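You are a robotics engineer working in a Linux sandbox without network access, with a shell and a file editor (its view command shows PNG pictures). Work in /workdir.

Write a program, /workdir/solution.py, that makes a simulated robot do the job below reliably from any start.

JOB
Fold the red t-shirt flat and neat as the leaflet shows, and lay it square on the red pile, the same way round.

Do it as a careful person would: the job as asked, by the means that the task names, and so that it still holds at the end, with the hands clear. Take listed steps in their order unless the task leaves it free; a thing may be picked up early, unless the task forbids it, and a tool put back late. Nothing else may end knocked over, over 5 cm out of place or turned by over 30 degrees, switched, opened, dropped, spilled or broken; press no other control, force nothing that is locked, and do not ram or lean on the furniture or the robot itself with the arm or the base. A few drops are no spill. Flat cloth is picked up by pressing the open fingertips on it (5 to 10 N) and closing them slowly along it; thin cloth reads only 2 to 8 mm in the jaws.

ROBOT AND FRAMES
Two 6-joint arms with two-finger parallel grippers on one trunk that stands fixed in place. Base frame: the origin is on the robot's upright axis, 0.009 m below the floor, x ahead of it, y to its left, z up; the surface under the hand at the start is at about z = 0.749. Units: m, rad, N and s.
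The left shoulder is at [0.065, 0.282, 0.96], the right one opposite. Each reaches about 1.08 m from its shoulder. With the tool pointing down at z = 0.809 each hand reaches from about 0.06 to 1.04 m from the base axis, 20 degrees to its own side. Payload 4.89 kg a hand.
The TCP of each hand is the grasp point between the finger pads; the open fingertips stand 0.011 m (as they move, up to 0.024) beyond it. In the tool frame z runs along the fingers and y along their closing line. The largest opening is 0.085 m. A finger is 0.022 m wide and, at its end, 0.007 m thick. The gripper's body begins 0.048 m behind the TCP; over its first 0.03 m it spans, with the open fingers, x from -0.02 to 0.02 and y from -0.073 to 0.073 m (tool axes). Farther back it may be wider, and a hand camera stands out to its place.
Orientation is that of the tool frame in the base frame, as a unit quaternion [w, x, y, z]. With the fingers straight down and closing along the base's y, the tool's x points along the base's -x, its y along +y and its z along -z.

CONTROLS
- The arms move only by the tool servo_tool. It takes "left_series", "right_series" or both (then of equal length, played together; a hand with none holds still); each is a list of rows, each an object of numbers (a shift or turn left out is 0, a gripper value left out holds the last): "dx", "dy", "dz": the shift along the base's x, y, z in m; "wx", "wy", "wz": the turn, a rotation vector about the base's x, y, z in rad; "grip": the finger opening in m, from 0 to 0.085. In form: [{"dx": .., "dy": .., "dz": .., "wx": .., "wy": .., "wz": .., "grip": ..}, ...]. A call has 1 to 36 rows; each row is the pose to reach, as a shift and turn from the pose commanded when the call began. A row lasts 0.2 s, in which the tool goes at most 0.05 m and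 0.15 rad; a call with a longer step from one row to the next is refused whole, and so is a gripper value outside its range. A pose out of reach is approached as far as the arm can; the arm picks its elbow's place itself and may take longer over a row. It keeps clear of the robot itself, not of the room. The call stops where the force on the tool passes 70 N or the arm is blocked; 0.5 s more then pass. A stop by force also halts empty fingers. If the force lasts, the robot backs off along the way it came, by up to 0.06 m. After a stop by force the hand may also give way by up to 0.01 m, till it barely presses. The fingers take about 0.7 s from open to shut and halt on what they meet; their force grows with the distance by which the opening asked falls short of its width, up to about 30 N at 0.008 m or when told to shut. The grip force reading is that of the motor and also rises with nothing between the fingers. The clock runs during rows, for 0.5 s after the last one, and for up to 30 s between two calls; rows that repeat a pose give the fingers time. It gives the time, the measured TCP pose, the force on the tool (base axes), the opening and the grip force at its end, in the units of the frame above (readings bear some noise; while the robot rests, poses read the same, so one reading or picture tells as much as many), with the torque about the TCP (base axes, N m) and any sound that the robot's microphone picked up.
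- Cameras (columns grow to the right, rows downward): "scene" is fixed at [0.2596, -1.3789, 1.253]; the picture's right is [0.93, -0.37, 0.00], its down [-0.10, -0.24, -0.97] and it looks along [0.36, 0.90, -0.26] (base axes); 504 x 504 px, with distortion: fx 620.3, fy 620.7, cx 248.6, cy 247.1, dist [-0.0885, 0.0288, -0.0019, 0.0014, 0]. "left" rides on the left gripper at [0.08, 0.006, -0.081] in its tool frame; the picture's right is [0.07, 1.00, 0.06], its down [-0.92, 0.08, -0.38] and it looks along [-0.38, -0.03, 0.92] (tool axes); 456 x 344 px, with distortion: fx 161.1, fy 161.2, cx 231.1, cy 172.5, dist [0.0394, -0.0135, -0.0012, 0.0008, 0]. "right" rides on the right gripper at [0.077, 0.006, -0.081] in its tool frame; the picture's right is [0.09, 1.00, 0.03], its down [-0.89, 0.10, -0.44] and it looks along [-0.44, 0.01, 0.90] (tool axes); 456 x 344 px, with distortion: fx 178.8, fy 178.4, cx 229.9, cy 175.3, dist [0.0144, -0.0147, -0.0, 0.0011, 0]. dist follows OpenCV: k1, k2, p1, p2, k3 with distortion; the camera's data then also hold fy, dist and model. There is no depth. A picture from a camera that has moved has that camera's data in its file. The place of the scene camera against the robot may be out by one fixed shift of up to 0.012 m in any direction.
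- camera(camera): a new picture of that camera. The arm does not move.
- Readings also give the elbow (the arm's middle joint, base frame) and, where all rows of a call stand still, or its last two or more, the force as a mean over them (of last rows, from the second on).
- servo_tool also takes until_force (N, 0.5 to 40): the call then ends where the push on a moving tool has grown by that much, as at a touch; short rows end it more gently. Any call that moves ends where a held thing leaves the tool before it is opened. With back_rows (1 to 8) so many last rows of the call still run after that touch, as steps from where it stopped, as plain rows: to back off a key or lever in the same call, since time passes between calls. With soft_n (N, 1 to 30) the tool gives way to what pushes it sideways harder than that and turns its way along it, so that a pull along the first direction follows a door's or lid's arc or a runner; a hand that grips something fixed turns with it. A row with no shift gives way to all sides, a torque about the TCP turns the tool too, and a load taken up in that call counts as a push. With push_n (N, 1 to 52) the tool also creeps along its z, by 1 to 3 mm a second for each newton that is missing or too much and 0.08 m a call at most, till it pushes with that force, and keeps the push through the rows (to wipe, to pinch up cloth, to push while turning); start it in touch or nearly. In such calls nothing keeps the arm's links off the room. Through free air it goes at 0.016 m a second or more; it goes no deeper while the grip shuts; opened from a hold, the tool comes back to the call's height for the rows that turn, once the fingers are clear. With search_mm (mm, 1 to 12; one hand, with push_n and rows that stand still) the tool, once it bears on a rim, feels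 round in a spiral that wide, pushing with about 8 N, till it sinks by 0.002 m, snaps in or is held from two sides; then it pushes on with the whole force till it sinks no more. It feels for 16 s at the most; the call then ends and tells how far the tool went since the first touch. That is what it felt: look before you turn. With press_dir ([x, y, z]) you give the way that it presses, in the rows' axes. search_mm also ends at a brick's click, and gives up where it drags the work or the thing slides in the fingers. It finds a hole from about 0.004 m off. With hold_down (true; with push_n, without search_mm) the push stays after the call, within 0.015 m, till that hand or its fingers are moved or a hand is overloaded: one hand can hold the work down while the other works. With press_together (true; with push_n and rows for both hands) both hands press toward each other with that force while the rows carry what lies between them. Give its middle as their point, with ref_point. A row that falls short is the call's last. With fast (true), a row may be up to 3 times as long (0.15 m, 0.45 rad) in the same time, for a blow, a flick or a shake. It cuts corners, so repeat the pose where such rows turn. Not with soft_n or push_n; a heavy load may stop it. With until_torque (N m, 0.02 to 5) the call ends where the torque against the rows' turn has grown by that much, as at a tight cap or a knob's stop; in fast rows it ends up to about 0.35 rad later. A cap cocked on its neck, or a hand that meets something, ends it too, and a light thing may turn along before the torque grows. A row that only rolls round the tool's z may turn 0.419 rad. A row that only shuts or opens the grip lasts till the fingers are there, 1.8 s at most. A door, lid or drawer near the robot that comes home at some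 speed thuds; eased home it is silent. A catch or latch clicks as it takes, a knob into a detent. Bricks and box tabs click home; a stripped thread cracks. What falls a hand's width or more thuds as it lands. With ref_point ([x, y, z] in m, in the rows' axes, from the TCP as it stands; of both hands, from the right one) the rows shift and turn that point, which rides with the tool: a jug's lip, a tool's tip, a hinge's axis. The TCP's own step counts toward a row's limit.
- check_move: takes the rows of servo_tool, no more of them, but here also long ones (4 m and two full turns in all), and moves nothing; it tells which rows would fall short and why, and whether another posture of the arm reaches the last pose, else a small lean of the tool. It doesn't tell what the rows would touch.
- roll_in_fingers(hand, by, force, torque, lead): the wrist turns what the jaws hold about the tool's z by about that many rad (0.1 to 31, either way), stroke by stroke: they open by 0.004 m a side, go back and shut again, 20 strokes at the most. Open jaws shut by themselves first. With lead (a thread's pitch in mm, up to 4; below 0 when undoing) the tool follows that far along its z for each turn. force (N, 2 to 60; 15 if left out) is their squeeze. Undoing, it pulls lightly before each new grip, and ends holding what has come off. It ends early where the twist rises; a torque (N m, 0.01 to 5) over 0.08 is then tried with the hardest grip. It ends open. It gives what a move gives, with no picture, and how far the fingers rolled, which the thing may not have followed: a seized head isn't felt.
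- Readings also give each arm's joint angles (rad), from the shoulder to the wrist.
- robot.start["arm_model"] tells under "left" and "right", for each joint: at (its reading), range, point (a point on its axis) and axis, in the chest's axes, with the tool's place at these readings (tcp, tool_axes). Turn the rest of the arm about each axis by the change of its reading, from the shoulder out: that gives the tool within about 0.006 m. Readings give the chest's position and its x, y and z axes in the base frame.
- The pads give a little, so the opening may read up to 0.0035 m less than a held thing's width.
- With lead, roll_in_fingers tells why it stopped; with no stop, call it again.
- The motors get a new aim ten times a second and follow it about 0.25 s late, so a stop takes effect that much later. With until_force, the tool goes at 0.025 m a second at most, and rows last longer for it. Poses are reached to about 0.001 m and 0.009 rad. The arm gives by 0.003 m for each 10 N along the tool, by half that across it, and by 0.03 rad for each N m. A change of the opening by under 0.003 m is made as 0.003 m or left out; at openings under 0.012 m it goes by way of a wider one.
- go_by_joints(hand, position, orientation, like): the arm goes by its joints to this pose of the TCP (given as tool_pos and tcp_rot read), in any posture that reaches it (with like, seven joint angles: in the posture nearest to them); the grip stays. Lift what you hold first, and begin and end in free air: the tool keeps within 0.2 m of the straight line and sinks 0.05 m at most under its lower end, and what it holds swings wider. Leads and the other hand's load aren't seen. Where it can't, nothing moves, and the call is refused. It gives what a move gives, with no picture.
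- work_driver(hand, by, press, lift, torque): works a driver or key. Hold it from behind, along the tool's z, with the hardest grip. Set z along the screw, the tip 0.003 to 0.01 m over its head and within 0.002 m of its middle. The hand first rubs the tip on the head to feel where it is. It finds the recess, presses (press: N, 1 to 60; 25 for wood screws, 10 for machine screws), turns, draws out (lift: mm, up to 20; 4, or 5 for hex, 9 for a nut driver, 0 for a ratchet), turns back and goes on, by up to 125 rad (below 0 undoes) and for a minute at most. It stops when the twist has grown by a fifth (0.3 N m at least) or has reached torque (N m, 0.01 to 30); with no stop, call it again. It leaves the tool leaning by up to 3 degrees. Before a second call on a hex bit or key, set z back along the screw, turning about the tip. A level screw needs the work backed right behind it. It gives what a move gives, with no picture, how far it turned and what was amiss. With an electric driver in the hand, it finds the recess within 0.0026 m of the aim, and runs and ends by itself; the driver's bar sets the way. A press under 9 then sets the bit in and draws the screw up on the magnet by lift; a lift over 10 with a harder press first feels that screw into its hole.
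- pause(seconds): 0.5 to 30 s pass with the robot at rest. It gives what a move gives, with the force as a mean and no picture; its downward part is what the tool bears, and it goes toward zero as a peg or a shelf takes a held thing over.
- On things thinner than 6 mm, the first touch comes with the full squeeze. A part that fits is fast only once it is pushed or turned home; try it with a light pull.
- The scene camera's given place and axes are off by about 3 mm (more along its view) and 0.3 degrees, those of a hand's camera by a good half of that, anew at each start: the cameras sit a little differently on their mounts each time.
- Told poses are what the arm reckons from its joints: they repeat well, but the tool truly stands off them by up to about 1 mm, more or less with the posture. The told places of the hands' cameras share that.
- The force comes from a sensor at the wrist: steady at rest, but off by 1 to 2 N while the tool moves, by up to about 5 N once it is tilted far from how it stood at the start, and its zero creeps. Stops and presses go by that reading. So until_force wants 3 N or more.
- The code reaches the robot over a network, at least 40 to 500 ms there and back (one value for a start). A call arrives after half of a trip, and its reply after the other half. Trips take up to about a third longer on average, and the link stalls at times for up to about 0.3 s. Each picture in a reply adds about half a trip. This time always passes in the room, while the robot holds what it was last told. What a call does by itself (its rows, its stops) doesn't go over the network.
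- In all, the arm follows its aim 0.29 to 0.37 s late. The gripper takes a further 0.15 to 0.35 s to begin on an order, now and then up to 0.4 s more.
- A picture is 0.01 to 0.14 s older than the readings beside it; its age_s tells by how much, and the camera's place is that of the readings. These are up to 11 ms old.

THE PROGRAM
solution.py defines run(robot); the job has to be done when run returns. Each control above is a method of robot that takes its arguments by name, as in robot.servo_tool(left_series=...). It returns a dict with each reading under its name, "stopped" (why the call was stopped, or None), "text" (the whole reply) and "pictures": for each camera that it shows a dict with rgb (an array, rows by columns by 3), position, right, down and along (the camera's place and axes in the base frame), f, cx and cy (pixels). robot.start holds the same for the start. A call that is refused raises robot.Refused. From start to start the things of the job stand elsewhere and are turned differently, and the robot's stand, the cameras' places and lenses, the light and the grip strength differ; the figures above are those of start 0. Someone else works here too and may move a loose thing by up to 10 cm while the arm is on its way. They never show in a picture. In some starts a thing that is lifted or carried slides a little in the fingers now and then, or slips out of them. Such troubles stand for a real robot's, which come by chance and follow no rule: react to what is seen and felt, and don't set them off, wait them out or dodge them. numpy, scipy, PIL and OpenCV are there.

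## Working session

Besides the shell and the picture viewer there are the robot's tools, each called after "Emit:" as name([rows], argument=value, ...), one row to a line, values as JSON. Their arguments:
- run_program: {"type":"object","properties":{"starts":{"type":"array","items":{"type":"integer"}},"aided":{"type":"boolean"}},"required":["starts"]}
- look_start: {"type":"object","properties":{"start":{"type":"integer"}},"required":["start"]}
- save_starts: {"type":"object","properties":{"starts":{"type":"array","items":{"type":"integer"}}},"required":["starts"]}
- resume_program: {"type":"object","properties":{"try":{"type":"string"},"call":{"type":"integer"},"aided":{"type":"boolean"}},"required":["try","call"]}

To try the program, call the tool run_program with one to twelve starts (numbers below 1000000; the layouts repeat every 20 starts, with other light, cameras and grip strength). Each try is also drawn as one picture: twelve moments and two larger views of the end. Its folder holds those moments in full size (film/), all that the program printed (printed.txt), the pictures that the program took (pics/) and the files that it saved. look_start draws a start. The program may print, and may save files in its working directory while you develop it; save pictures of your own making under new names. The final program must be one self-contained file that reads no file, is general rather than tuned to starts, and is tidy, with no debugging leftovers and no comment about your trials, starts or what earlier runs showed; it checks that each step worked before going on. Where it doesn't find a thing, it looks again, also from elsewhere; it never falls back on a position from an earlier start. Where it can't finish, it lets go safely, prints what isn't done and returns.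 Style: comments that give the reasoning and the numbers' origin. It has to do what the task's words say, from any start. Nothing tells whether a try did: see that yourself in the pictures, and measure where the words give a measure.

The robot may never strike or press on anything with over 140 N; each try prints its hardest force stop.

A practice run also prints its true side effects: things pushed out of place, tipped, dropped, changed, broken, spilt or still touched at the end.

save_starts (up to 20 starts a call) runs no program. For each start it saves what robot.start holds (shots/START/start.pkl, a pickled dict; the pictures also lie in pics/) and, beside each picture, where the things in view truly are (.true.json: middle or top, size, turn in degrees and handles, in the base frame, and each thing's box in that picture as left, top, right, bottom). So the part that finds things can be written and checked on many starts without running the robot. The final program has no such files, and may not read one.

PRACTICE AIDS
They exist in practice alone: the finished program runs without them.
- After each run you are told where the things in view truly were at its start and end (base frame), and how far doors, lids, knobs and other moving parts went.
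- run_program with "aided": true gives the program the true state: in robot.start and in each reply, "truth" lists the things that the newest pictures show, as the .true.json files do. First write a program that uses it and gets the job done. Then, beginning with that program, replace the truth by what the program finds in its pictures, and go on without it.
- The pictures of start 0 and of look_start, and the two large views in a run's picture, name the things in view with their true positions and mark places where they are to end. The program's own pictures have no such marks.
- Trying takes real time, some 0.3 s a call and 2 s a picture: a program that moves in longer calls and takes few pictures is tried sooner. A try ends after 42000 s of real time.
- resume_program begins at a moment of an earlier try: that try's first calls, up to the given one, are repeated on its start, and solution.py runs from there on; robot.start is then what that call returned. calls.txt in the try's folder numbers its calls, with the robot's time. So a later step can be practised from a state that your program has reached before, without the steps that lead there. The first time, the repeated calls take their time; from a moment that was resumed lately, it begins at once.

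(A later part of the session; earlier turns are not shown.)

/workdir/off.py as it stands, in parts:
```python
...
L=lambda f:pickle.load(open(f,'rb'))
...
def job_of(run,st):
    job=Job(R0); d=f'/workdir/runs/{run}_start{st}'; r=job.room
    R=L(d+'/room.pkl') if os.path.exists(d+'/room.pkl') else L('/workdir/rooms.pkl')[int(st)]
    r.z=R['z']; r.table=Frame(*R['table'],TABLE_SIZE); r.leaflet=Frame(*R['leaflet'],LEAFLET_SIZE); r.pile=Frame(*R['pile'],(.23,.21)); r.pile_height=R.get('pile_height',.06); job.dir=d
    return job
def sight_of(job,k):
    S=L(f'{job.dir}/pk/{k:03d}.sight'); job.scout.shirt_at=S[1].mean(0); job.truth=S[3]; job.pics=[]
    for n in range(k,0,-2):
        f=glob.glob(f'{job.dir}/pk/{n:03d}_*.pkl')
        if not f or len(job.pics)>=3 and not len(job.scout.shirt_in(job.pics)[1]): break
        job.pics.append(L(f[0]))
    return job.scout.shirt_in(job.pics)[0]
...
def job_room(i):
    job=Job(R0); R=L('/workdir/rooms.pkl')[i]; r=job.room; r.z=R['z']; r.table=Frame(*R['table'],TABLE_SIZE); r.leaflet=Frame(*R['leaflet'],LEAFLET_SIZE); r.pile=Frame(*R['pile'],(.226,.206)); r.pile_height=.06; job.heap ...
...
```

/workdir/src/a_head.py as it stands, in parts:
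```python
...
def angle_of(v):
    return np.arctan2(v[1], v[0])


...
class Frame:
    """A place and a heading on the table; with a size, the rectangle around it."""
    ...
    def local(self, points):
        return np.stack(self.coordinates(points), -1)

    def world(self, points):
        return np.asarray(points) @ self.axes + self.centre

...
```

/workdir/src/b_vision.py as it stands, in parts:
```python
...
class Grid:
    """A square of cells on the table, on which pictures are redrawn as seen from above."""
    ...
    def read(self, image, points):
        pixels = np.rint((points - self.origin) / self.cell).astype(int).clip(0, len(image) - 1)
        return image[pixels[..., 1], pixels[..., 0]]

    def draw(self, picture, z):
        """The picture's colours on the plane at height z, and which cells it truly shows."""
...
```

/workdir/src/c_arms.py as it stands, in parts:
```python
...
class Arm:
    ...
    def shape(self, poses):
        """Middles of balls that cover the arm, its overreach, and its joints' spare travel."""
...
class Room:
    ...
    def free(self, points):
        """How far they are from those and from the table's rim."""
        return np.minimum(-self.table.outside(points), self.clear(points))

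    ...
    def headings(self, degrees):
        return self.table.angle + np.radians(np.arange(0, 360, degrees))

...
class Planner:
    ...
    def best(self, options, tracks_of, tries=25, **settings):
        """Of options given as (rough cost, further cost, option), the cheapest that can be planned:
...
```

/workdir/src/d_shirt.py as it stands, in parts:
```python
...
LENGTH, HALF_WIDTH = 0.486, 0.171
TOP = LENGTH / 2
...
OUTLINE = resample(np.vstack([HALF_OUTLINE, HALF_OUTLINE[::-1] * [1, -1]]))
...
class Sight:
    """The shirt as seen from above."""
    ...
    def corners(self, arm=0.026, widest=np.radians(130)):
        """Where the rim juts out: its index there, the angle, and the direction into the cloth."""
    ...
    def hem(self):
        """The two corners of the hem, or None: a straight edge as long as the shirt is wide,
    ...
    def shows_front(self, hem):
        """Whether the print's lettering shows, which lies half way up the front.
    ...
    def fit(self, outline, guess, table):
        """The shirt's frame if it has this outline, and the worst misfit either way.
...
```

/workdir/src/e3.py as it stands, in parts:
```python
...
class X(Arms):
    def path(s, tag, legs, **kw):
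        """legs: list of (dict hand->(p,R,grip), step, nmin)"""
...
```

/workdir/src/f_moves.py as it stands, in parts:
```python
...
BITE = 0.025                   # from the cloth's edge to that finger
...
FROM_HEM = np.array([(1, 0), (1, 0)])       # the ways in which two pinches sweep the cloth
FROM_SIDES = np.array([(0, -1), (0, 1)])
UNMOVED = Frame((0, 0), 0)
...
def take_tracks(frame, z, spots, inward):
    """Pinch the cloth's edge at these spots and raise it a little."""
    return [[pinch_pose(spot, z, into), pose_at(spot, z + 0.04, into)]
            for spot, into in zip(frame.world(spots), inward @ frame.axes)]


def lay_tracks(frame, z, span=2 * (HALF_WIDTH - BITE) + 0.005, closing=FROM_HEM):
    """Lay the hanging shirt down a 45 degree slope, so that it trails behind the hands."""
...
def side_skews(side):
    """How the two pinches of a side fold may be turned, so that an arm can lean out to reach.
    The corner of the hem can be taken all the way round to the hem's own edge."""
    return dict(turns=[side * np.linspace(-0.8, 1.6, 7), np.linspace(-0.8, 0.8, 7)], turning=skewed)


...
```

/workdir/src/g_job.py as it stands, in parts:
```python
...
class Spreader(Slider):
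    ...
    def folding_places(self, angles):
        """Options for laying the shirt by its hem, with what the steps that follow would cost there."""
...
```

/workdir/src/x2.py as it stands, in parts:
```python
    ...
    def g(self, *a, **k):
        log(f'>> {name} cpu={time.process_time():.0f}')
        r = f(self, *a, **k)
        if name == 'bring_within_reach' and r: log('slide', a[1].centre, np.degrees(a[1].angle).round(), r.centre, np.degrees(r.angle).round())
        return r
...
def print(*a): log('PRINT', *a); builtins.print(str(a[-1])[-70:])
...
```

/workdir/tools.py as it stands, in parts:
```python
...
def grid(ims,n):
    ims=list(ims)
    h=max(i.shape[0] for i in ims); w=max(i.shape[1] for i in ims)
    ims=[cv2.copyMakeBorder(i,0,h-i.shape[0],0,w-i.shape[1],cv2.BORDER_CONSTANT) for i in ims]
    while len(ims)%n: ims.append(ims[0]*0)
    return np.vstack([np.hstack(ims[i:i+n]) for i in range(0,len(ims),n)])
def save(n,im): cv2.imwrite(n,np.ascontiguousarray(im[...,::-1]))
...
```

```bash
cd /workdir && cat > /tmp/a.py <<'EOF'
exec(open('/workdir/off.py').read())
ims=[]
for st,k,fr in ((627,40,None),(627,54,None),(627,84,([0.756,-0.066],153.5)),(627,172,([0.814,-0.124],245.8)),(627,206,None),(638,109,([0.68,-0.03],132.5))):
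    job=job_of('048',st); s=sight_of(job,k); c=s.centre; g=Grid(c,.42,.0015)
    im=np.zeros(g.xy.shape[:2]+(3,))
    for p in job.pics:
        col,sh=g.draw(p,job.room.z+.004); im[sh]=col[sh]
    im=im.astype('u1'); px=lambda q:np.rint((q-g.origin)/g.cell).astype('i4')
    cv2.polylines(im,[px(s.rim)],True,(0,255,0)); cv2.polylines(im,[px(job.room.table.corners())],True,(0,0,0))
    if fr:
        F,m=s.fit(OUTLINE,Frame(fr[0],np.radians(fr[1])),job.room.table); print(st,k,m); cv2.polylines(im,[px(F.world(OUTLINE))],True,(255,255,255))
    ims.append(np.ascontiguousarray(im.transpose(1,0,2)[::-1,::-1]))
tools.save('v/a.png',tools.grid(ims,3))
EOF
python3 /tmp/a.py
```

```text
627 84 0.07676062721903947
627 172 0.03941281969206381
638 109 0.01891809411237015
```

View /workdir/v/a.png

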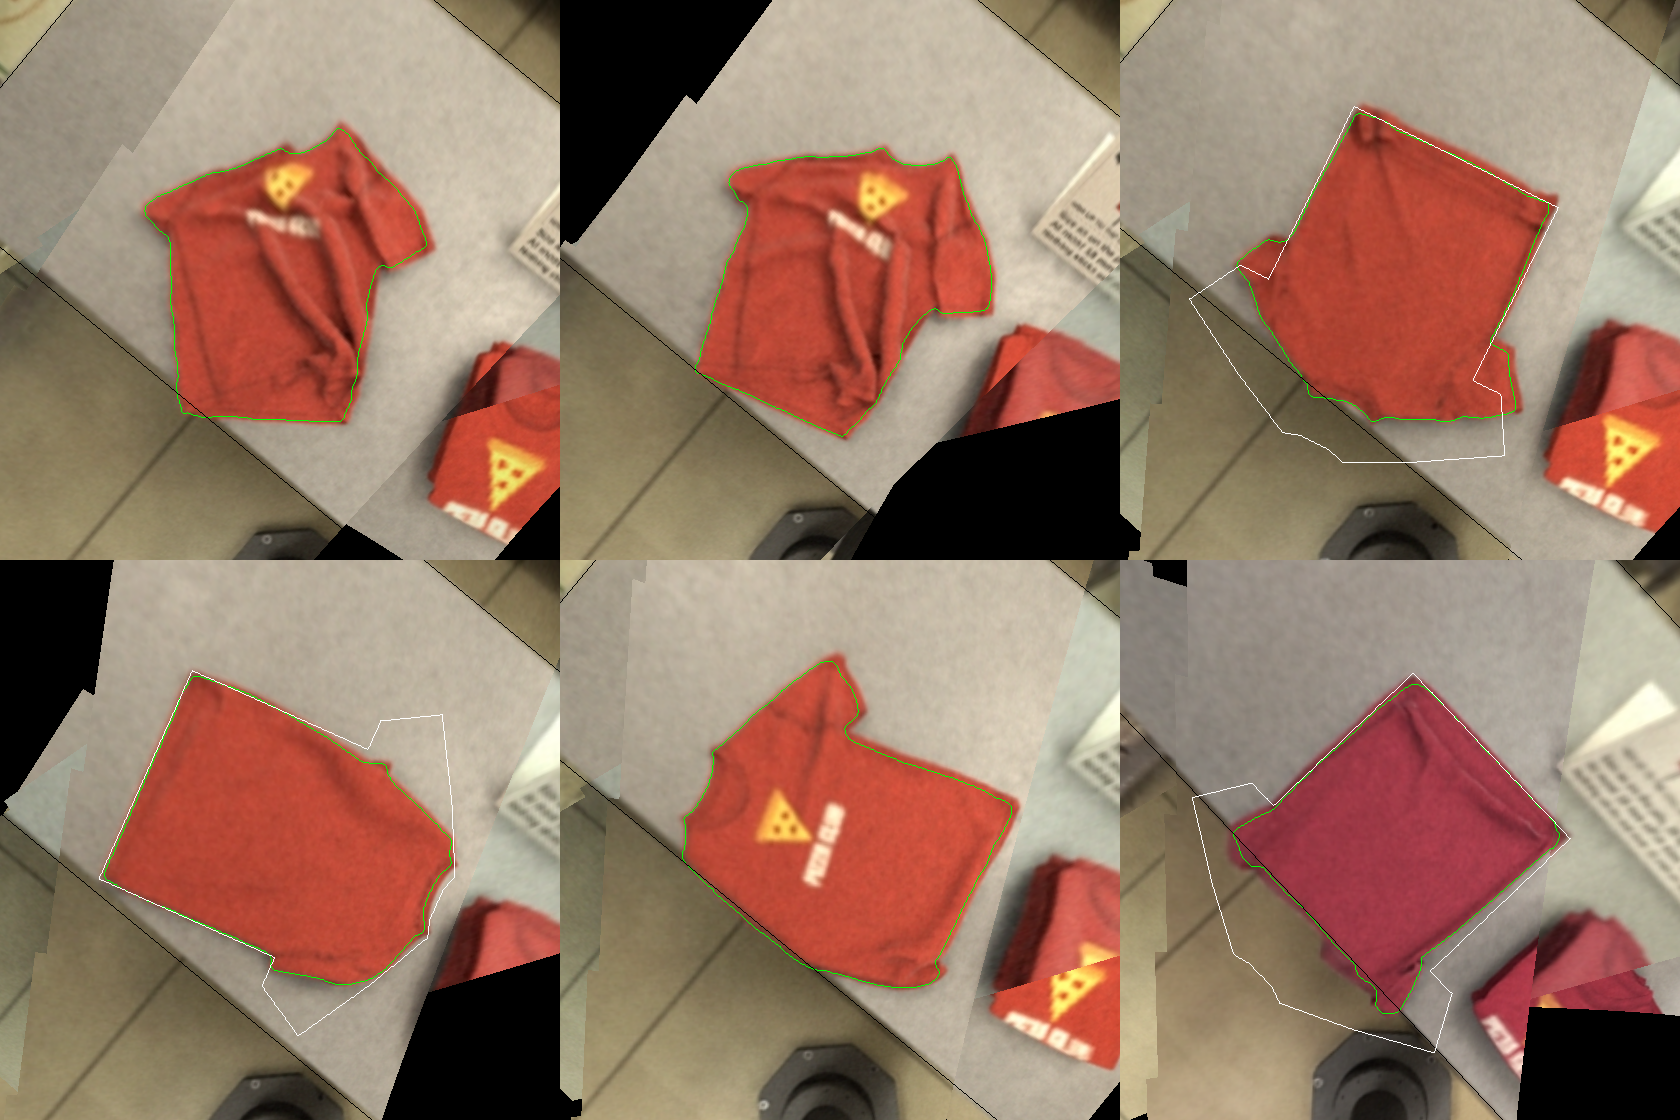

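```bash
cd /workdir && cat > land.py <<'EOF'
exec(open('/workdir/off.py').read())
for i in map(int,sys.argv[1:]):
    job=job_room(i); r=job.room; pl=job.scout.planner; print('room',i,'pile angle',round(np.degrees(r.pile.angle)))
    steps=[(functools.partial(side_tracks,side=s),side_skews(s)) for s in (1,-1)]+[(hem_tracks,{}),(lift_tracks,{})]
    for a in r.headings(15):
        try: P=job.spreader.folding_places([a])
        except Exception as e: continue
        c,plan,F=pl.best(P,lambda F:lay_tracks(F,r.z),pressed=())
        if not plan: continue
        lean=[round(np.degrees(t[-1,4:]@F.axes[0])) for t in plan.values()]
        sp=F.world([(BITE-TOP,s*(HALF_WIDTH-BITE)) for s in (1,-1)])
        take=min(pl.plan(take_tracks(UNMOVED,r.z,sp,w@F.axes))[0] for w in (FROM_HEM,FROM_SIDES))
        print(' ',round(np.degrees(a)),'cost',round(c,1),F.centre,'free',round(r.free(F.world(OUTLINE)).min(),3),'lean',lean,'steps',[round(min(pl.plan(s(F,r.z),**h)[0],99),1) for s,h in steps],'retake',round(min(take,99),1))
EOF
export OMP_NUM_THREADS=1; (python3 land.py 627 207 7 19 > /tmp/l1 2>&1 & python3 land.py 638 615 247 > /tmp/l2 2>&1; wait); cat /tmp/l1 /tmp/l2 | sed 's/np.float64//g'
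```

```text
room 627 pile angle -25
  111 cost 37.2 [ 0.827 -0.09 ] free -0.004 lean [-54, -9] steps [(4.1), (10.1), 99, (3.8)] retake 99
  125 cost 30.3 [ 0.761 -0.075] free -0.07 lean [-45, 3] steps [(3.7), (3.5), 99, (1.9)] retake 99
  140 cost 25.3 [ 0.722 -0.122] free -0.066 lean [3, -58] steps [(2.0), (2.1), 99, (1.0)] retake 99
  156 cost 28.3 [ 0.76  -0.076] free -0.07 lean [13, -46] steps [(4.9), (5.2), 99, (0.2)] retake 6.0
  171 cost 47.8 [ 0.817 -0.008] free -0.065 lean [-15, -45] steps [(4.7), 99, 99, (0.2)] retake 5.2
  186 cost 58.0 [ 0.84  -0.027] free -0.068 lean [-45, -29] steps [(14.3), 99, 99, (0.2)] retake 6.6
  200 cost 63.0 [ 0.829 -0.136] free -0.023 lean [-45, -13] steps [99, 99, 99, (0.3)] retake 99
  216 cost 65.3 [ 0.764 -0.121] free -0.078 lean [-30, 15] steps [99, 99, 99, (0.3)] retake 3.0
  230 cost 55.1 [ 0.76 -0.08] free -0.084 lean [-32, 24] steps [(12.4), 99, 99, (0.4)] retake 6.9
  246 cost 26.9 [ 0.807 -0.118] free 0.013 lean [-33, 24] steps [(14.9), (0.4), 99, (0.9)] retake 99
  261 cost 46.4 [ 0.831 -0.137] free 0.002 lean [-24, 24] steps [99, (0.5), 99, (2.2)] retake 3.4
  276 cost 63.3 [ 0.743 -0.103] free -0.11 lean [-1, 24] steps [(4.4), 99, 99, (1.3)] retake 99
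room 207 pile angle -25
  95 cost 67.6 [ 0.766 -0.099] free -0.127 lean [-29, 24] steps [99, (5.4), 99, (1.7)] retake 99
  110 cost 54.0 [ 0.789 -0.118] free -0.064 lean [-33, 15] steps [99, (5.9), 99, (3.0)] retake 99
  125 cost 37.9 [ 0.807 -0.095] free -0.07 lean [-57, 1] steps [(1.2), (7.2), 99, (7.3)] retake 99
  140 cost 38.3 [ 0.703 -0.127] free -0.126 lean [20, -45] steps [(3.3), (1.5), 99, (0.2)] retake 99
  155 cost 50.9 [ 0.726 -0.147] free -0.1 lean [13, -46] steps [(2.4), 99, 99, (0.3)] retake 6.2
  170 cost 49.9 [ 0.806 -0.097] free -0.065 lean [-15, -45] steps [(6.8), 99, 99, (0.8)] retake 7.4
  185 cost 60.5 [ 0.825 -0.075] free -0.098 lean [-32, -28] steps [(12.2), 99, 99, (0.3)] retake 5.7
  200 cost 63.7 [ 0.856 -0.179] free -0.023 lean [-45, -21] steps [99, 99, 99, (0.8)] retake 99
  215 cost 64.2 [ 0.834 -0.161] free -0.048 lean [-42, 9] steps [99, 99, 99, (0.3)] retake 99
  230 cost 37.5 [ 0.838 -0.203] free 0.006 lean [-37, 17] steps [99, (1.5), 99, (0.9)] retake 99
  245 cost 36.9 [ 0.815 -0.185] free 0.013 lean [-26, 24] steps [99, (0.7), 99, (1.3)] retake 99
  260 cost 57.0 [ 0.751 -0.17 ] free -0.088 lean [-5, 24] steps [(5.0), 99, 99, (1.3)] retake 99
  275 cost 90.4 [ 0.828 -0.077] free -0.11 lean [-18, 24] steps [99, 99, 99, (4.0)] retake 99
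room 7 pile angle -23
  6 cost 71.0 [ 0.708 -0.227] free -0.111 lean [33, 9] steps [99, (8.1), 99, (0.8)] retake 99
  20 cost 60.9 [ 0.746 -0.18 ] free -0.088 lean [24, 9] steps [99, (9.3), (3.3), (0.5)] retake 99
  36 cost 57.6 [ 0.722 -0.16 ] free -0.077 lean [21, -8] steps [99, (9.6), (3.1), (0.4)] retake 99
  50 cost 75.9 [ 0.726 -0.202] free -0.084 lean [1, -29] steps [99, 99, 99, (0.6)] retake 0.9
  66 cost 68.8 [ 0.749 -0.221] free -0.078 lean [-15, 0] steps [99, 99, 99, (1.1)] retake 0.8
  80 cost 68.0 [ 0.79  -0.216] free -0.053 lean [-27, 14] steps [99, 99, 99, (1.5)] retake 1.8
  96 cost 46.0 [ 0.832 -0.212] free -0.007 lean [-49, 8] steps [(1.7), 99, 99, (3.6)] retake 99
  111 cost 46.4 [ 0.723 -0.202] free -0.064 lean [-44, 20] steps [99, (1.2), 99, (2.2)] retake 8.3
  125 cost 55.9 [ 0.7   -0.183] free -0.1 lean [-58, 18] steps [99, (0.7), 99, (4.0)] retake 99
  140 cost 34.6 [ 0.676 -0.164] free -0.126 lean [24, -46] steps [(0.5), (0.9), 99, (0.2)] retake 9.8
  156 cost 49.3 [ 0.737 -0.138] free -0.1 lean [19, -46] steps [(0.8), 99, 99, (0.3)] retake 9.6
  171 cost 45.6 [ 0.779 -0.134] free -0.065 lean [0, -44] steps [(3.1), 99, 99, (0.4)] retake 5.4
  186 cost 43.4 [ 0.81  -0.238] free -0.008 lean [-18, -38] steps [99, (4.2), 99, (2.0)] retake 99
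  200 cost 44.3 [ 0.852 -0.235] free 0.007 lean [-44, -19] steps [99, (6.5), 99, (1.6)] retake 99
  216 cost 37.5 [ 0.815 -0.282] free 0.012 lean [-27, 17] steps [99, (3.3), 99, (0.9)] retake 99
  230 cost 35.8 [ 0.811 -0.24 ] free 0.006 lean [-24, 24] steps [99, (1.5), 99, (0.7)] retake 99
  246 cost 26.3 [ 0.75  -0.268] free 0.013 lean [-7, 24] steps [(14.6), (0.7), 99, (1.2)] retake 2.4
  261 cost 54.2 [ 0.724 -0.207] free -0.088 lean [7, 24] steps [(3.0), 99, (5.4), (1.4)] retake 99
  276 cost 88.3 [ 0.82  -0.091] free -0.11 lean [-9, 26] steps [99, 99, 99, (3.3)] retake 99
room 19 pile angle 14
  145 cost 82.7 [0.84  0.139] free -0.124 lean [8, -54] steps [99, 99, 99, (0.3)] retake 99
  160 cost 78.8 [0.875 0.196] free -0.1 lean [-21, -57] steps [99, 99, 99, (1.7)] retake 99
  174 cost 60.1 [0.857 0.016] free -0.096 lean [-29, -45] steps [(9.6), 99, 99, (0.9)] retake 9.7
  190 cost 70.2 [ 0.816 -0.101] free -0.13 lean [-32, -27] steps [(12.5), 99, 99, (0.3)] retake 4.6
  205 cost 81.3 [ 0.819 -0.072] free -0.125 lean [-45, 2] steps [99, 99, 99, (0.2)] retake 99
  264 cost 83.2 [ 0.845 -0.136] free -0.114 lean [-22, 24] steps [99, 99, 99, (3.3)] retake 3.4
  279 cost 83.7 [ 0.825 -0.044] free -0.107 lean [-16, 33] steps [99, 99, 99, (4.0)] retake 99
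room 638 pile angle -53
  88 cost 68.7 [0.773 0.012] free -0.127 lean [9, -23] steps [99, (6.6), 99, (2.0)] retake 99
  103 cost 53.9 [ 0.75  -0.009] free -0.094 lean [15, -32] steps [99, (4.2), 99, (1.1)] retake 99
  118 cost 37.2 [ 0.792 -0.01 ] free -0.07 lean [-55, -28] steps [(0.8), (7.2), 99, (1.7)] retake 99
  133 cost 36.6 [ 0.707 -0.008] free -0.126 lean [2, -30] steps [(0.7), (3.7), 99, (0.3)] retake 4.6
  148 cost 52.0 [ 0.791 -0.011] free -0.07 lean [-15, -57] steps [(7.2), 99, 99, (0.2)] retake 99
  163 cost 47.6 [ 0.791 -0.012] free -0.065 lean [-13, -46] steps [(4.9), 99, 99, (0.2)] retake 6.7
  178 cost 59.3 [0.812 0.008] free -0.098 lean [-33, -31] steps [(10.2), 99, 99, (0.2)] retake 99
  193 cost 66.9 [ 0.767 -0.076] free -0.083 lean [-32, -14] steps [99, 99, 99, (0.2)] retake 99
  223 cost 62.5 [0.771 0.007] free -0.114 lean [-55, 24] steps [(9.5), 99, 99, (0.3)] retake 99
  238 cost 56.3 [ 0.749 -0.014] free -0.077 lean [-39, 24] steps [(7.2), 99, 99, (0.5)] retake 99
  253 cost 84.6 [ 0.75  -0.014] free -0.118 lean [-33, 24] steps [99, 99, 99, (0.9)] retake 99
  283 cost 87.0 [ 0.794 -0.015] free -0.113 lean [-25, 34] steps [99, 99, 99, (2.0)] retake 99
room 615 pile angle -66
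  89 cost 69.9 [0.776 0.106] free -0.127 lean [24, -2] steps [99, (8.3), 99, (1.7)] retake 99
  104 cost 52.2 [0.732 0.064] free -0.094 lean [15, -20] steps [99, (3.0), 99, (0.9)] retake 99
  119 cost 44.4 [0.773 0.063] free -0.07 lean [0, -37] steps [(0.8), 99, 99, (0.6)] retake 99
  134 cost 29.9 [0.709 0.043] free -0.096 lean [-12, -29] steps [(0.6), (4.8), 99, (1.3)] retake 3.0
  149 cost 49.1 [0.837 0.125] free -0.07 lean [-15, -56] steps [(4.2), 99, 99, (0.3)] retake 99
  164 cost 49.4 [0.794 0.082] free -0.065 lean [-30, -32] steps [(7.2), 99, 99, (0.2)] retake 99
  179 cost 56.4 [0.772 0.061] free -0.098 lean [-33, -15] steps [(8.4), 99, 99, (0.2)] retake 6.2
  194 cost 60.6 [0.772 0.06 ] free -0.113 lean [-31, 3] steps [(8.0), 99, 99, (0.2)] retake 99
  209 cost 61.2 [0.772 0.06 ] free -0.108 lean [-46, 14] steps [(9.9), 99, 99, (0.3)] retake 99
  239 cost 63.4 [0.732 0.102] free -0.107 lean [12, -31] steps [(4.1), 99, 99, (1.4)] retake 99
  254 cost 80.6 [0.795 0.079] free -0.088 lean [33, -28] steps [99, 99, 99, (3.1)] retake 99
room 247 pile angle -23
  140 cost 68.8 [0.806 0.066] free -0.126 lean [3, -55] steps [(8.1), 99, 99, (0.5)] retake 99
  156 cost 61.2 [0.824 0.089] free -0.13 lean [-12, -45] steps [(3.0), 99, 99, (0.2)] retake 9.4
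  170 cost 83.0 [0.843 0.111] free -0.125 lean [-27, -46] steps [99, 99, 99, (0.8)] retake 7.4
  246 cost 70.4 [0.826 0.085] free -0.107 lean [6, -43] steps [(9.1), 99, 99, (5.2)] retake 99
```

```bash
cd /workdir && ls runs/*/pk/*.sight | cut -d/ -f2 | cut -d_ -f1 | uniq -c | tr '\n' ' '; cat > /tmp/a.py <<'EOF'
exec(open('/workdir/off.py').read())
out=[]
part=int(sys.argv[1])
dirs=sorted({os.path.dirname(f) for f in glob.glob('runs/*/pk/*.sight')})[part::2]
for d in dirs:
    run,st=d.split('/')[1].split('_start')
    if not st.isdigit(): continue
    try: job=job_of(run,st)
    except Exception as e: continue
    for f in sorted(glob.glob(d+'/*.sight')):
        k=int(os.path.basename(f)[:3]); rim=L(f)[1]
        if cv2.contourArea(rim.astype('f4'))<.06: continue
        s=Sight.__new__(Sight); s.rim=rim
        if s.hem() is None: continue
        try: s=sight_of(job,k)
        except Exception as e: continue
        if s is None or s.hem() is None: continue
        g=Grid(s.centre,.36,.004); im=np.zeros(g.xy.shape[:2]+(3,))
        for p in job.pics:
            col,sh=g.draw(p,job.room.z+.004); im[sh]=col[sh]
        im=im.astype('u1'); cv2.polylines(im,[np.rint((s.hem()-g.origin)/g.cell).astype('i4')],False,(0,255,0),2)
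        out.append(dict(name=f'{run}/{st}:{k}',rim=s.rim,pizza=s.pizza,letters=s.letters,hem=s.hem(),area=s.area,truth=job.truth,im=np.ascontiguousarray(im.transpose(1,0,2)[::-1,::-1])))
pickle.dump(out,open(f'/workdir/hems{part}.pkl','wb')); print(len(out))
EOF
export OMP_NUM_THREADS=1; (python3 /tmp/a.py 0 & python3 /tmp/a.py 1; wait)
```

```text
     44 013      70 025      56 027      67 028     116 034       4 038     146 040      79 041     103 042      95 048 150
162
```

```bash
cd /workdir && cat > /tmp/a.py <<'EOF'
exec(open('/workdir/off.py').read())
H=L('hems0.pkl')+L('hems1.pkl'); rows=[]
for h in H:
    s=Sight.__new__(Sight); vars(s).update({k:h[k] for k in ('rim','pizza','letters')}); e=h['hem']; F=Frame(e.mean(0),angle_of(e[1]-e[0])+np.pi/2)
    if len(s.pizza)<150 and len(s.letters)<150: continue
    P=np.median(F.local(s.pizza),0) if len(s.pizza)>100 else np.full(2,np.nan); Q=np.median(F.local(s.letters),0) if len(s.letters)>100 else np.full(2,np.nan)
    fr=s.shows_front(F)
    if fr and abs(P[0]-.33)<.03 and abs(P[1])<.04: continue
    rows.append((np.nan_to_num(P[0]),h,fr,P,Q,F.local(s.rim)[:,0].max()))
rows.sort(key=lambda r:r[0]); ims=[]
for n,(_,h,fr,P,Q,D) in enumerate(rows):
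    print(n,h['name'],'F' if fr else '-',len(h['pizza']),P.round(2),len(h['letters']),Q.round(2),round(D,2))
    im=h['im'].copy(); cv2.putText(im,f"{n} {'F' if fr else '-'}",(3,14),0,.5,(255,255,0)); ims.append(im)
tools.save('v/a.png',tools.grid(ims,10))
EOF
python3 /tmp/a.py
```

```text
0 013/122:41 F 81 [nan nan] 1155 [0.25 0.  ] 0.3
1 048/624:40 F 79 [nan nan] 1052 [0.25 0.  ] 0.29
2 048/627:54 - 1212 [0.04 0.05] 1526 [0.06 0.04] 0.4
3 028/207:56 - 1058 [0.06 0.05] 1949 [0.09 0.04] 0.41
4 028/207:105 - 350 [ 0.19 -0.11] 1233 [ 0.19 -0.09] 0.43
5 028/207:70 - 1053 [0.2  0.14] 1813 [0.19 0.09] 0.4
6 040/18:271 - 1115 [0.2  0.06] 823 [0.2  0.06] 0.46
7 048/627:40 - 1305 [0.21 0.15] 1558 [0.2  0.13] 0.41
8 040/18:303 - 852 [0.21 0.11] 582 [0.21 0.11] 0.43
9 028/207:42 - 1182 [0.21 0.13] 2004 [0.21 0.08] 0.41
10 041/608:41 - 1410 [ 0.22 -0.  ] 1084 [ 0.22 -0.  ] 0.28
11 034/411:40 - 1350 [ 0.22 -0.  ] 1070 [ 0.22 -0.  ] 0.28
12 042/610:40 - 1385 [0.22 0.  ] 984 [0.22 0.  ] 0.28
13 034/402:40 - 1386 [ 0.22 -0.  ] 1158 [ 0.22 -0.  ] 0.28
14 041/601:40 - 1480 [ 0.22 -0.  ] 941 [ 0.23 -0.  ] 0.28
15 034/410:41 - 1417 [0.22 0.  ] 1132 [0.22 0.  ] 0.28
16 025/210:42 - 1432 [0.22 0.  ] 1228 [0.22 0.  ] 0.3
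17 040/28:120 - 1101 [0.23 0.1 ] 1847 [0.22 0.05] 0.49
18 034/416:42 - 1358 [0.23 0.  ] 1058 [0.23 0.  ] 0.29
19 027/309:42 - 1425 [0.23 0.  ] 980 [0.23 0.  ] 0.28
20 042/613:40 - 1364 [0.23 0.  ] 1154 [0.23 0.  ] 0.29
21 048/629:40 - 1347 [0.23 0.  ] 1082 [0.23 0.  ] 0.29
22 034/413:40 - 1466 [0.23 0.  ] 1195 [0.23 0.  ] 0.28
23 028/19:222 - 864 [ 0.24 -0.01] 517 [ 0.24 -0.01] 0.34
24 028/19:250 - 982 [ 0.25 -0.  ] 612 [ 0.25 -0.01] 0.34
25 042/614:40 - 1203 [0.25 0.  ] 955 [0.25 0.  ] 0.31
26 034/401:48 - 1284 [0.25 0.01] 1049 [0.25 0.01] 0.31
27 028/207:119 F 304 [ 0.25 -0.01] 1434 [ 0.22 -0.01] 0.3
28 028/207:133 F 265 [ 0.26 -0.02] 1385 [ 0.23 -0.02] 0.31
29 028/19:193 - 1131 [ 0.26 -0.01] 833 [ 0.26 -0.01] 0.34
30 040/18:318 - 258 [0.28 0.02] 115 [0.27 0.02] 0.33
31 027/314:42 F 164 [ 0.28 -0.  ] 1286 [ 0.25 -0.  ] 0.31
32 042/611:40 F 128 [ 0.28 -0.  ] 1279 [ 0.25 -0.  ] 0.29
33 048/622:40 F 149 [0.28 0.  ] 1127 [0.25 0.  ] 0.3
34 048/620:40 F 147 [0.28 0.  ] 1003 [0.25 0.  ] 0.3
35 041/606:40 F 105 [0.28 0.01] 987 [0.25 0.  ] 0.3
36 042/617:45 F 171 [0.28 0.01] 1103 [0.25 0.01] 0.3
37 013/22:39 F 180 [0.28 0.  ] 1370 [0.25 0.  ] 0.29
38 041/602:40 F 103 [0.28 0.  ] 1124 [0.25 0.  ] 0.29
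39 048/628:40 F 102 [ 0.28 -0.  ] 1112 [0.25 0.  ] 0.29
40 048/626:40 F 129 [ 0.28 -0.  ] 1114 [ 0.25 -0.  ] 0.3
41 041/609:40 F 152 [0.28 0.  ] 1114 [0.25 0.  ] 0.3
42 042/612:40 F 123 [ 0.28 -0.  ] 1193 [ 0.25 -0.  ] 0.3
43 025/212:97 F 155 [ 0.28 -0.02] 889 [ 0.22 -0.07] 0.41
44 041/605:40 F 123 [ 0.28 -0.01] 1194 [ 0.25 -0.  ] 0.3
45 025/203:42 F 114 [0.28 0.  ] 1240 [0.25 0.  ] 0.29
46 027/306:42 F 144 [0.28 0.  ] 1239 [0.25 0.  ] 0.3
47 013/24:39 F 116 [0.28 0.  ] 1155 [0.25 0.01] 0.3
48 048/623:40 F 132 [0.28 0.  ] 1100 [0.25 0.  ] 0.3
49 041/604:41 F 178 [ 0.28 -0.01] 1217 [ 0.25 -0.01] 0.31
50 034/412:40 F 129 [ 0.28 -0.01] 1166 [ 0.25 -0.  ] 0.3
51 041/600:40 F 151 [ 0.28 -0.  ] 1247 [0.25 0.  ] 0.3
52 025/205:42 F 131 [0.28 0.  ] 1058 [0.25 0.01] 0.3
53 034/417:40 F 116 [0.28 0.  ] 1189 [0.25 0.  ] 0.3
54 042/618:40 F 147 [ 0.28 -0.  ] 1147 [ 0.25 -0.  ] 0.3
55 027/300:42 F 103 [0.28 0.  ] 1095 [0.25 0.  ] 0.3
56 040/28:40 F 117 [ 0.28 -0.02] 1122 [ 0.25 -0.02] 0.3
57 040/7:40 F 235 [ 0.28 -0.01] 1297 [ 0.25 -0.01] 0.31
58 034/400:40 F 200 [ 0.28 -0.  ] 1279 [ 0.25 -0.  ] 0.3
59 040/11:40 F 140 [ 0.28 -0.  ] 1200 [ 0.25 -0.  ] 0.31
60 027/304:42 F 151 [0.28 0.01] 1094 [0.25 0.01] 0.3
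61 042/616:40 F 235 [0.28 0.01] 1372 [0.25 0.  ] 0.32
62 040/39:40 F 165 [ 0.29 -0.01] 1300 [ 0.25 -0.01] 0.31
63 048/625:41 F 136 [ 0.29 -0.  ] 1118 [ 0.25 -0.  ] 0.3
64 013/36:41 F 117 [0.29 0.  ] 1194 [0.26 0.  ] 0.3
65 041/39:40 F 184 [ 0.29 -0.  ] 1278 [ 0.25 -0.  ] 0.31
66 027/305:63 F 291 [ 0.29 -0.  ] 1166 [ 0.25 -0.  ] 0.31
67 042/619:40 F 164 [ 0.29 -0.  ] 1193 [ 0.25 -0.  ] 0.3
68 048/632:56 F 102 [ 0.29 -0.01] 1231 [ 0.25 -0.01] 0.31
69 028/7:42 F 257 [ 0.29 -0.01] 1352 [ 0.26 -0.01] 0.31
70 042/615:40 F 219 [ 0.29 -0.01] 1391 [ 0.26 -0.01] 0.3
71 041/603:40 F 170 [0.29 0.01] 1159 [0.26 0.01] 0.31
72 028/223:42 F 233 [ 0.29 -0.  ] 1359 [ 0.25 -0.  ] 0.31
73 040/201:63 F 243 [ 0.29 -0.  ] 1103 [ 0.25 -0.  ] 0.32
74 041/607:40 F 269 [ 0.29 -0.01] 1173 [ 0.25 -0.01] 0.31
75 040/38:40 F 235 [0.29 0.  ] 1353 [0.25 0.  ] 0.31
76 028/28:42 F 263 [0.29 0.  ] 1175 [ 0.26 -0.  ] 0.34
77 028/19:43 F 282 [0.29 0.01] 1382 [0.26 0.01] 0.32
78 041/419:40 F 389 [0.29 0.  ] 1492 [0.25 0.  ] 0.32
79 028/38:42 F 249 [0.29 0.  ] 1407 [ 0.26 -0.  ] 0.32
80 040/419:40 F 475 [0.29 0.01] 1602 [0.25 0.01] 0.32
81 034/419:40 F 449 [0.3 0. ] 1445 [0.25 0.  ] 0.32
82 028/19:343 - 468 [0.3  0.05] 203 [0.3  0.04] 0.36
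83 042/207:73 F 906 [ 0.3  -0.02] 1582 [ 0.26 -0.01] 0.42
84 034/419:128 F 376 [ 0.31 -0.07] 798 [ 0.23 -0.05] 0.39
85 048/638:220 - 972 [0.31 0.04] 880 [0.26 0.02] 0.44
86 040/415:132 - 843 [0.31 0.01] 623 [0.31 0.01] 0.32
87 040/227:107 - 542 [0.31 0.02] 262 [0.31 0.02] 0.34
88 028/19:329 - 538 [0.31 0.01] 258 [0.31 0.01] 0.34
89 034/415:87 - 693 [0.32 0.  ] 481 [0.32 0.01] 0.33
90 034/415:210 - 597 [ 0.32 -0.  ] 413 [ 0.32 -0.  ] 0.33
91 042/415:113 - 646 [0.32 0.  ] 456 [0.32 0.  ] 0.34
92 025/212:131 F 1386 [ 0.33 -0.09] 2068 [ 0.29 -0.09] 0.42
93 034/419:231 F 109 [ 0.33 -0.06] 226 [ 0.24 -0.05] 0.45
94 028/19:287 - 418 [0.33 0.01] 163 [0.33 0.01] 0.35
95 025/212:165 F 1354 [ 0.33 -0.09] 2039 [ 0.29 -0.09] 0.42
96 025/212:114 F 1476 [ 0.33 -0.07] 2233 [ 0.29 -0.07] 0.43
97 025/212:233 F 1485 [ 0.33 -0.09] 2230 [ 0.3  -0.09] 0.43
98 025/212:216 F 1433 [ 0.34 -0.09] 2154 [ 0.3  -0.09] 0.43
99 025/212:199 F 1363 [ 0.34 -0.09] 2000 [ 0.3  -0.09] 0.43
100 025/212:148 F 1359 [ 0.34 -0.09] 2012 [ 0.29 -0.09] 0.42
101 028/19:315 - 527 [0.34 0.01] 231 [0.34 0.01] 0.35
102 028/19:301 - 439 [0.34 0.01] 170 [0.34 0.  ] 0.35
103 025/212:182 - 1451 [ 0.34 -0.1 ] 2032 [ 0.31 -0.1 ] 0.44
104 025/212:250 F 1532 [ 0.34 -0.09] 2218 [ 0.3  -0.09] 0.43
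105 034/419:217 F 183 [ 0.35 -0.05] 444 [ 0.25 -0.06] 0.46
106 040/7:55 - 764 [ 0.38 -0.17] 0 [nan nan] 0.46
```

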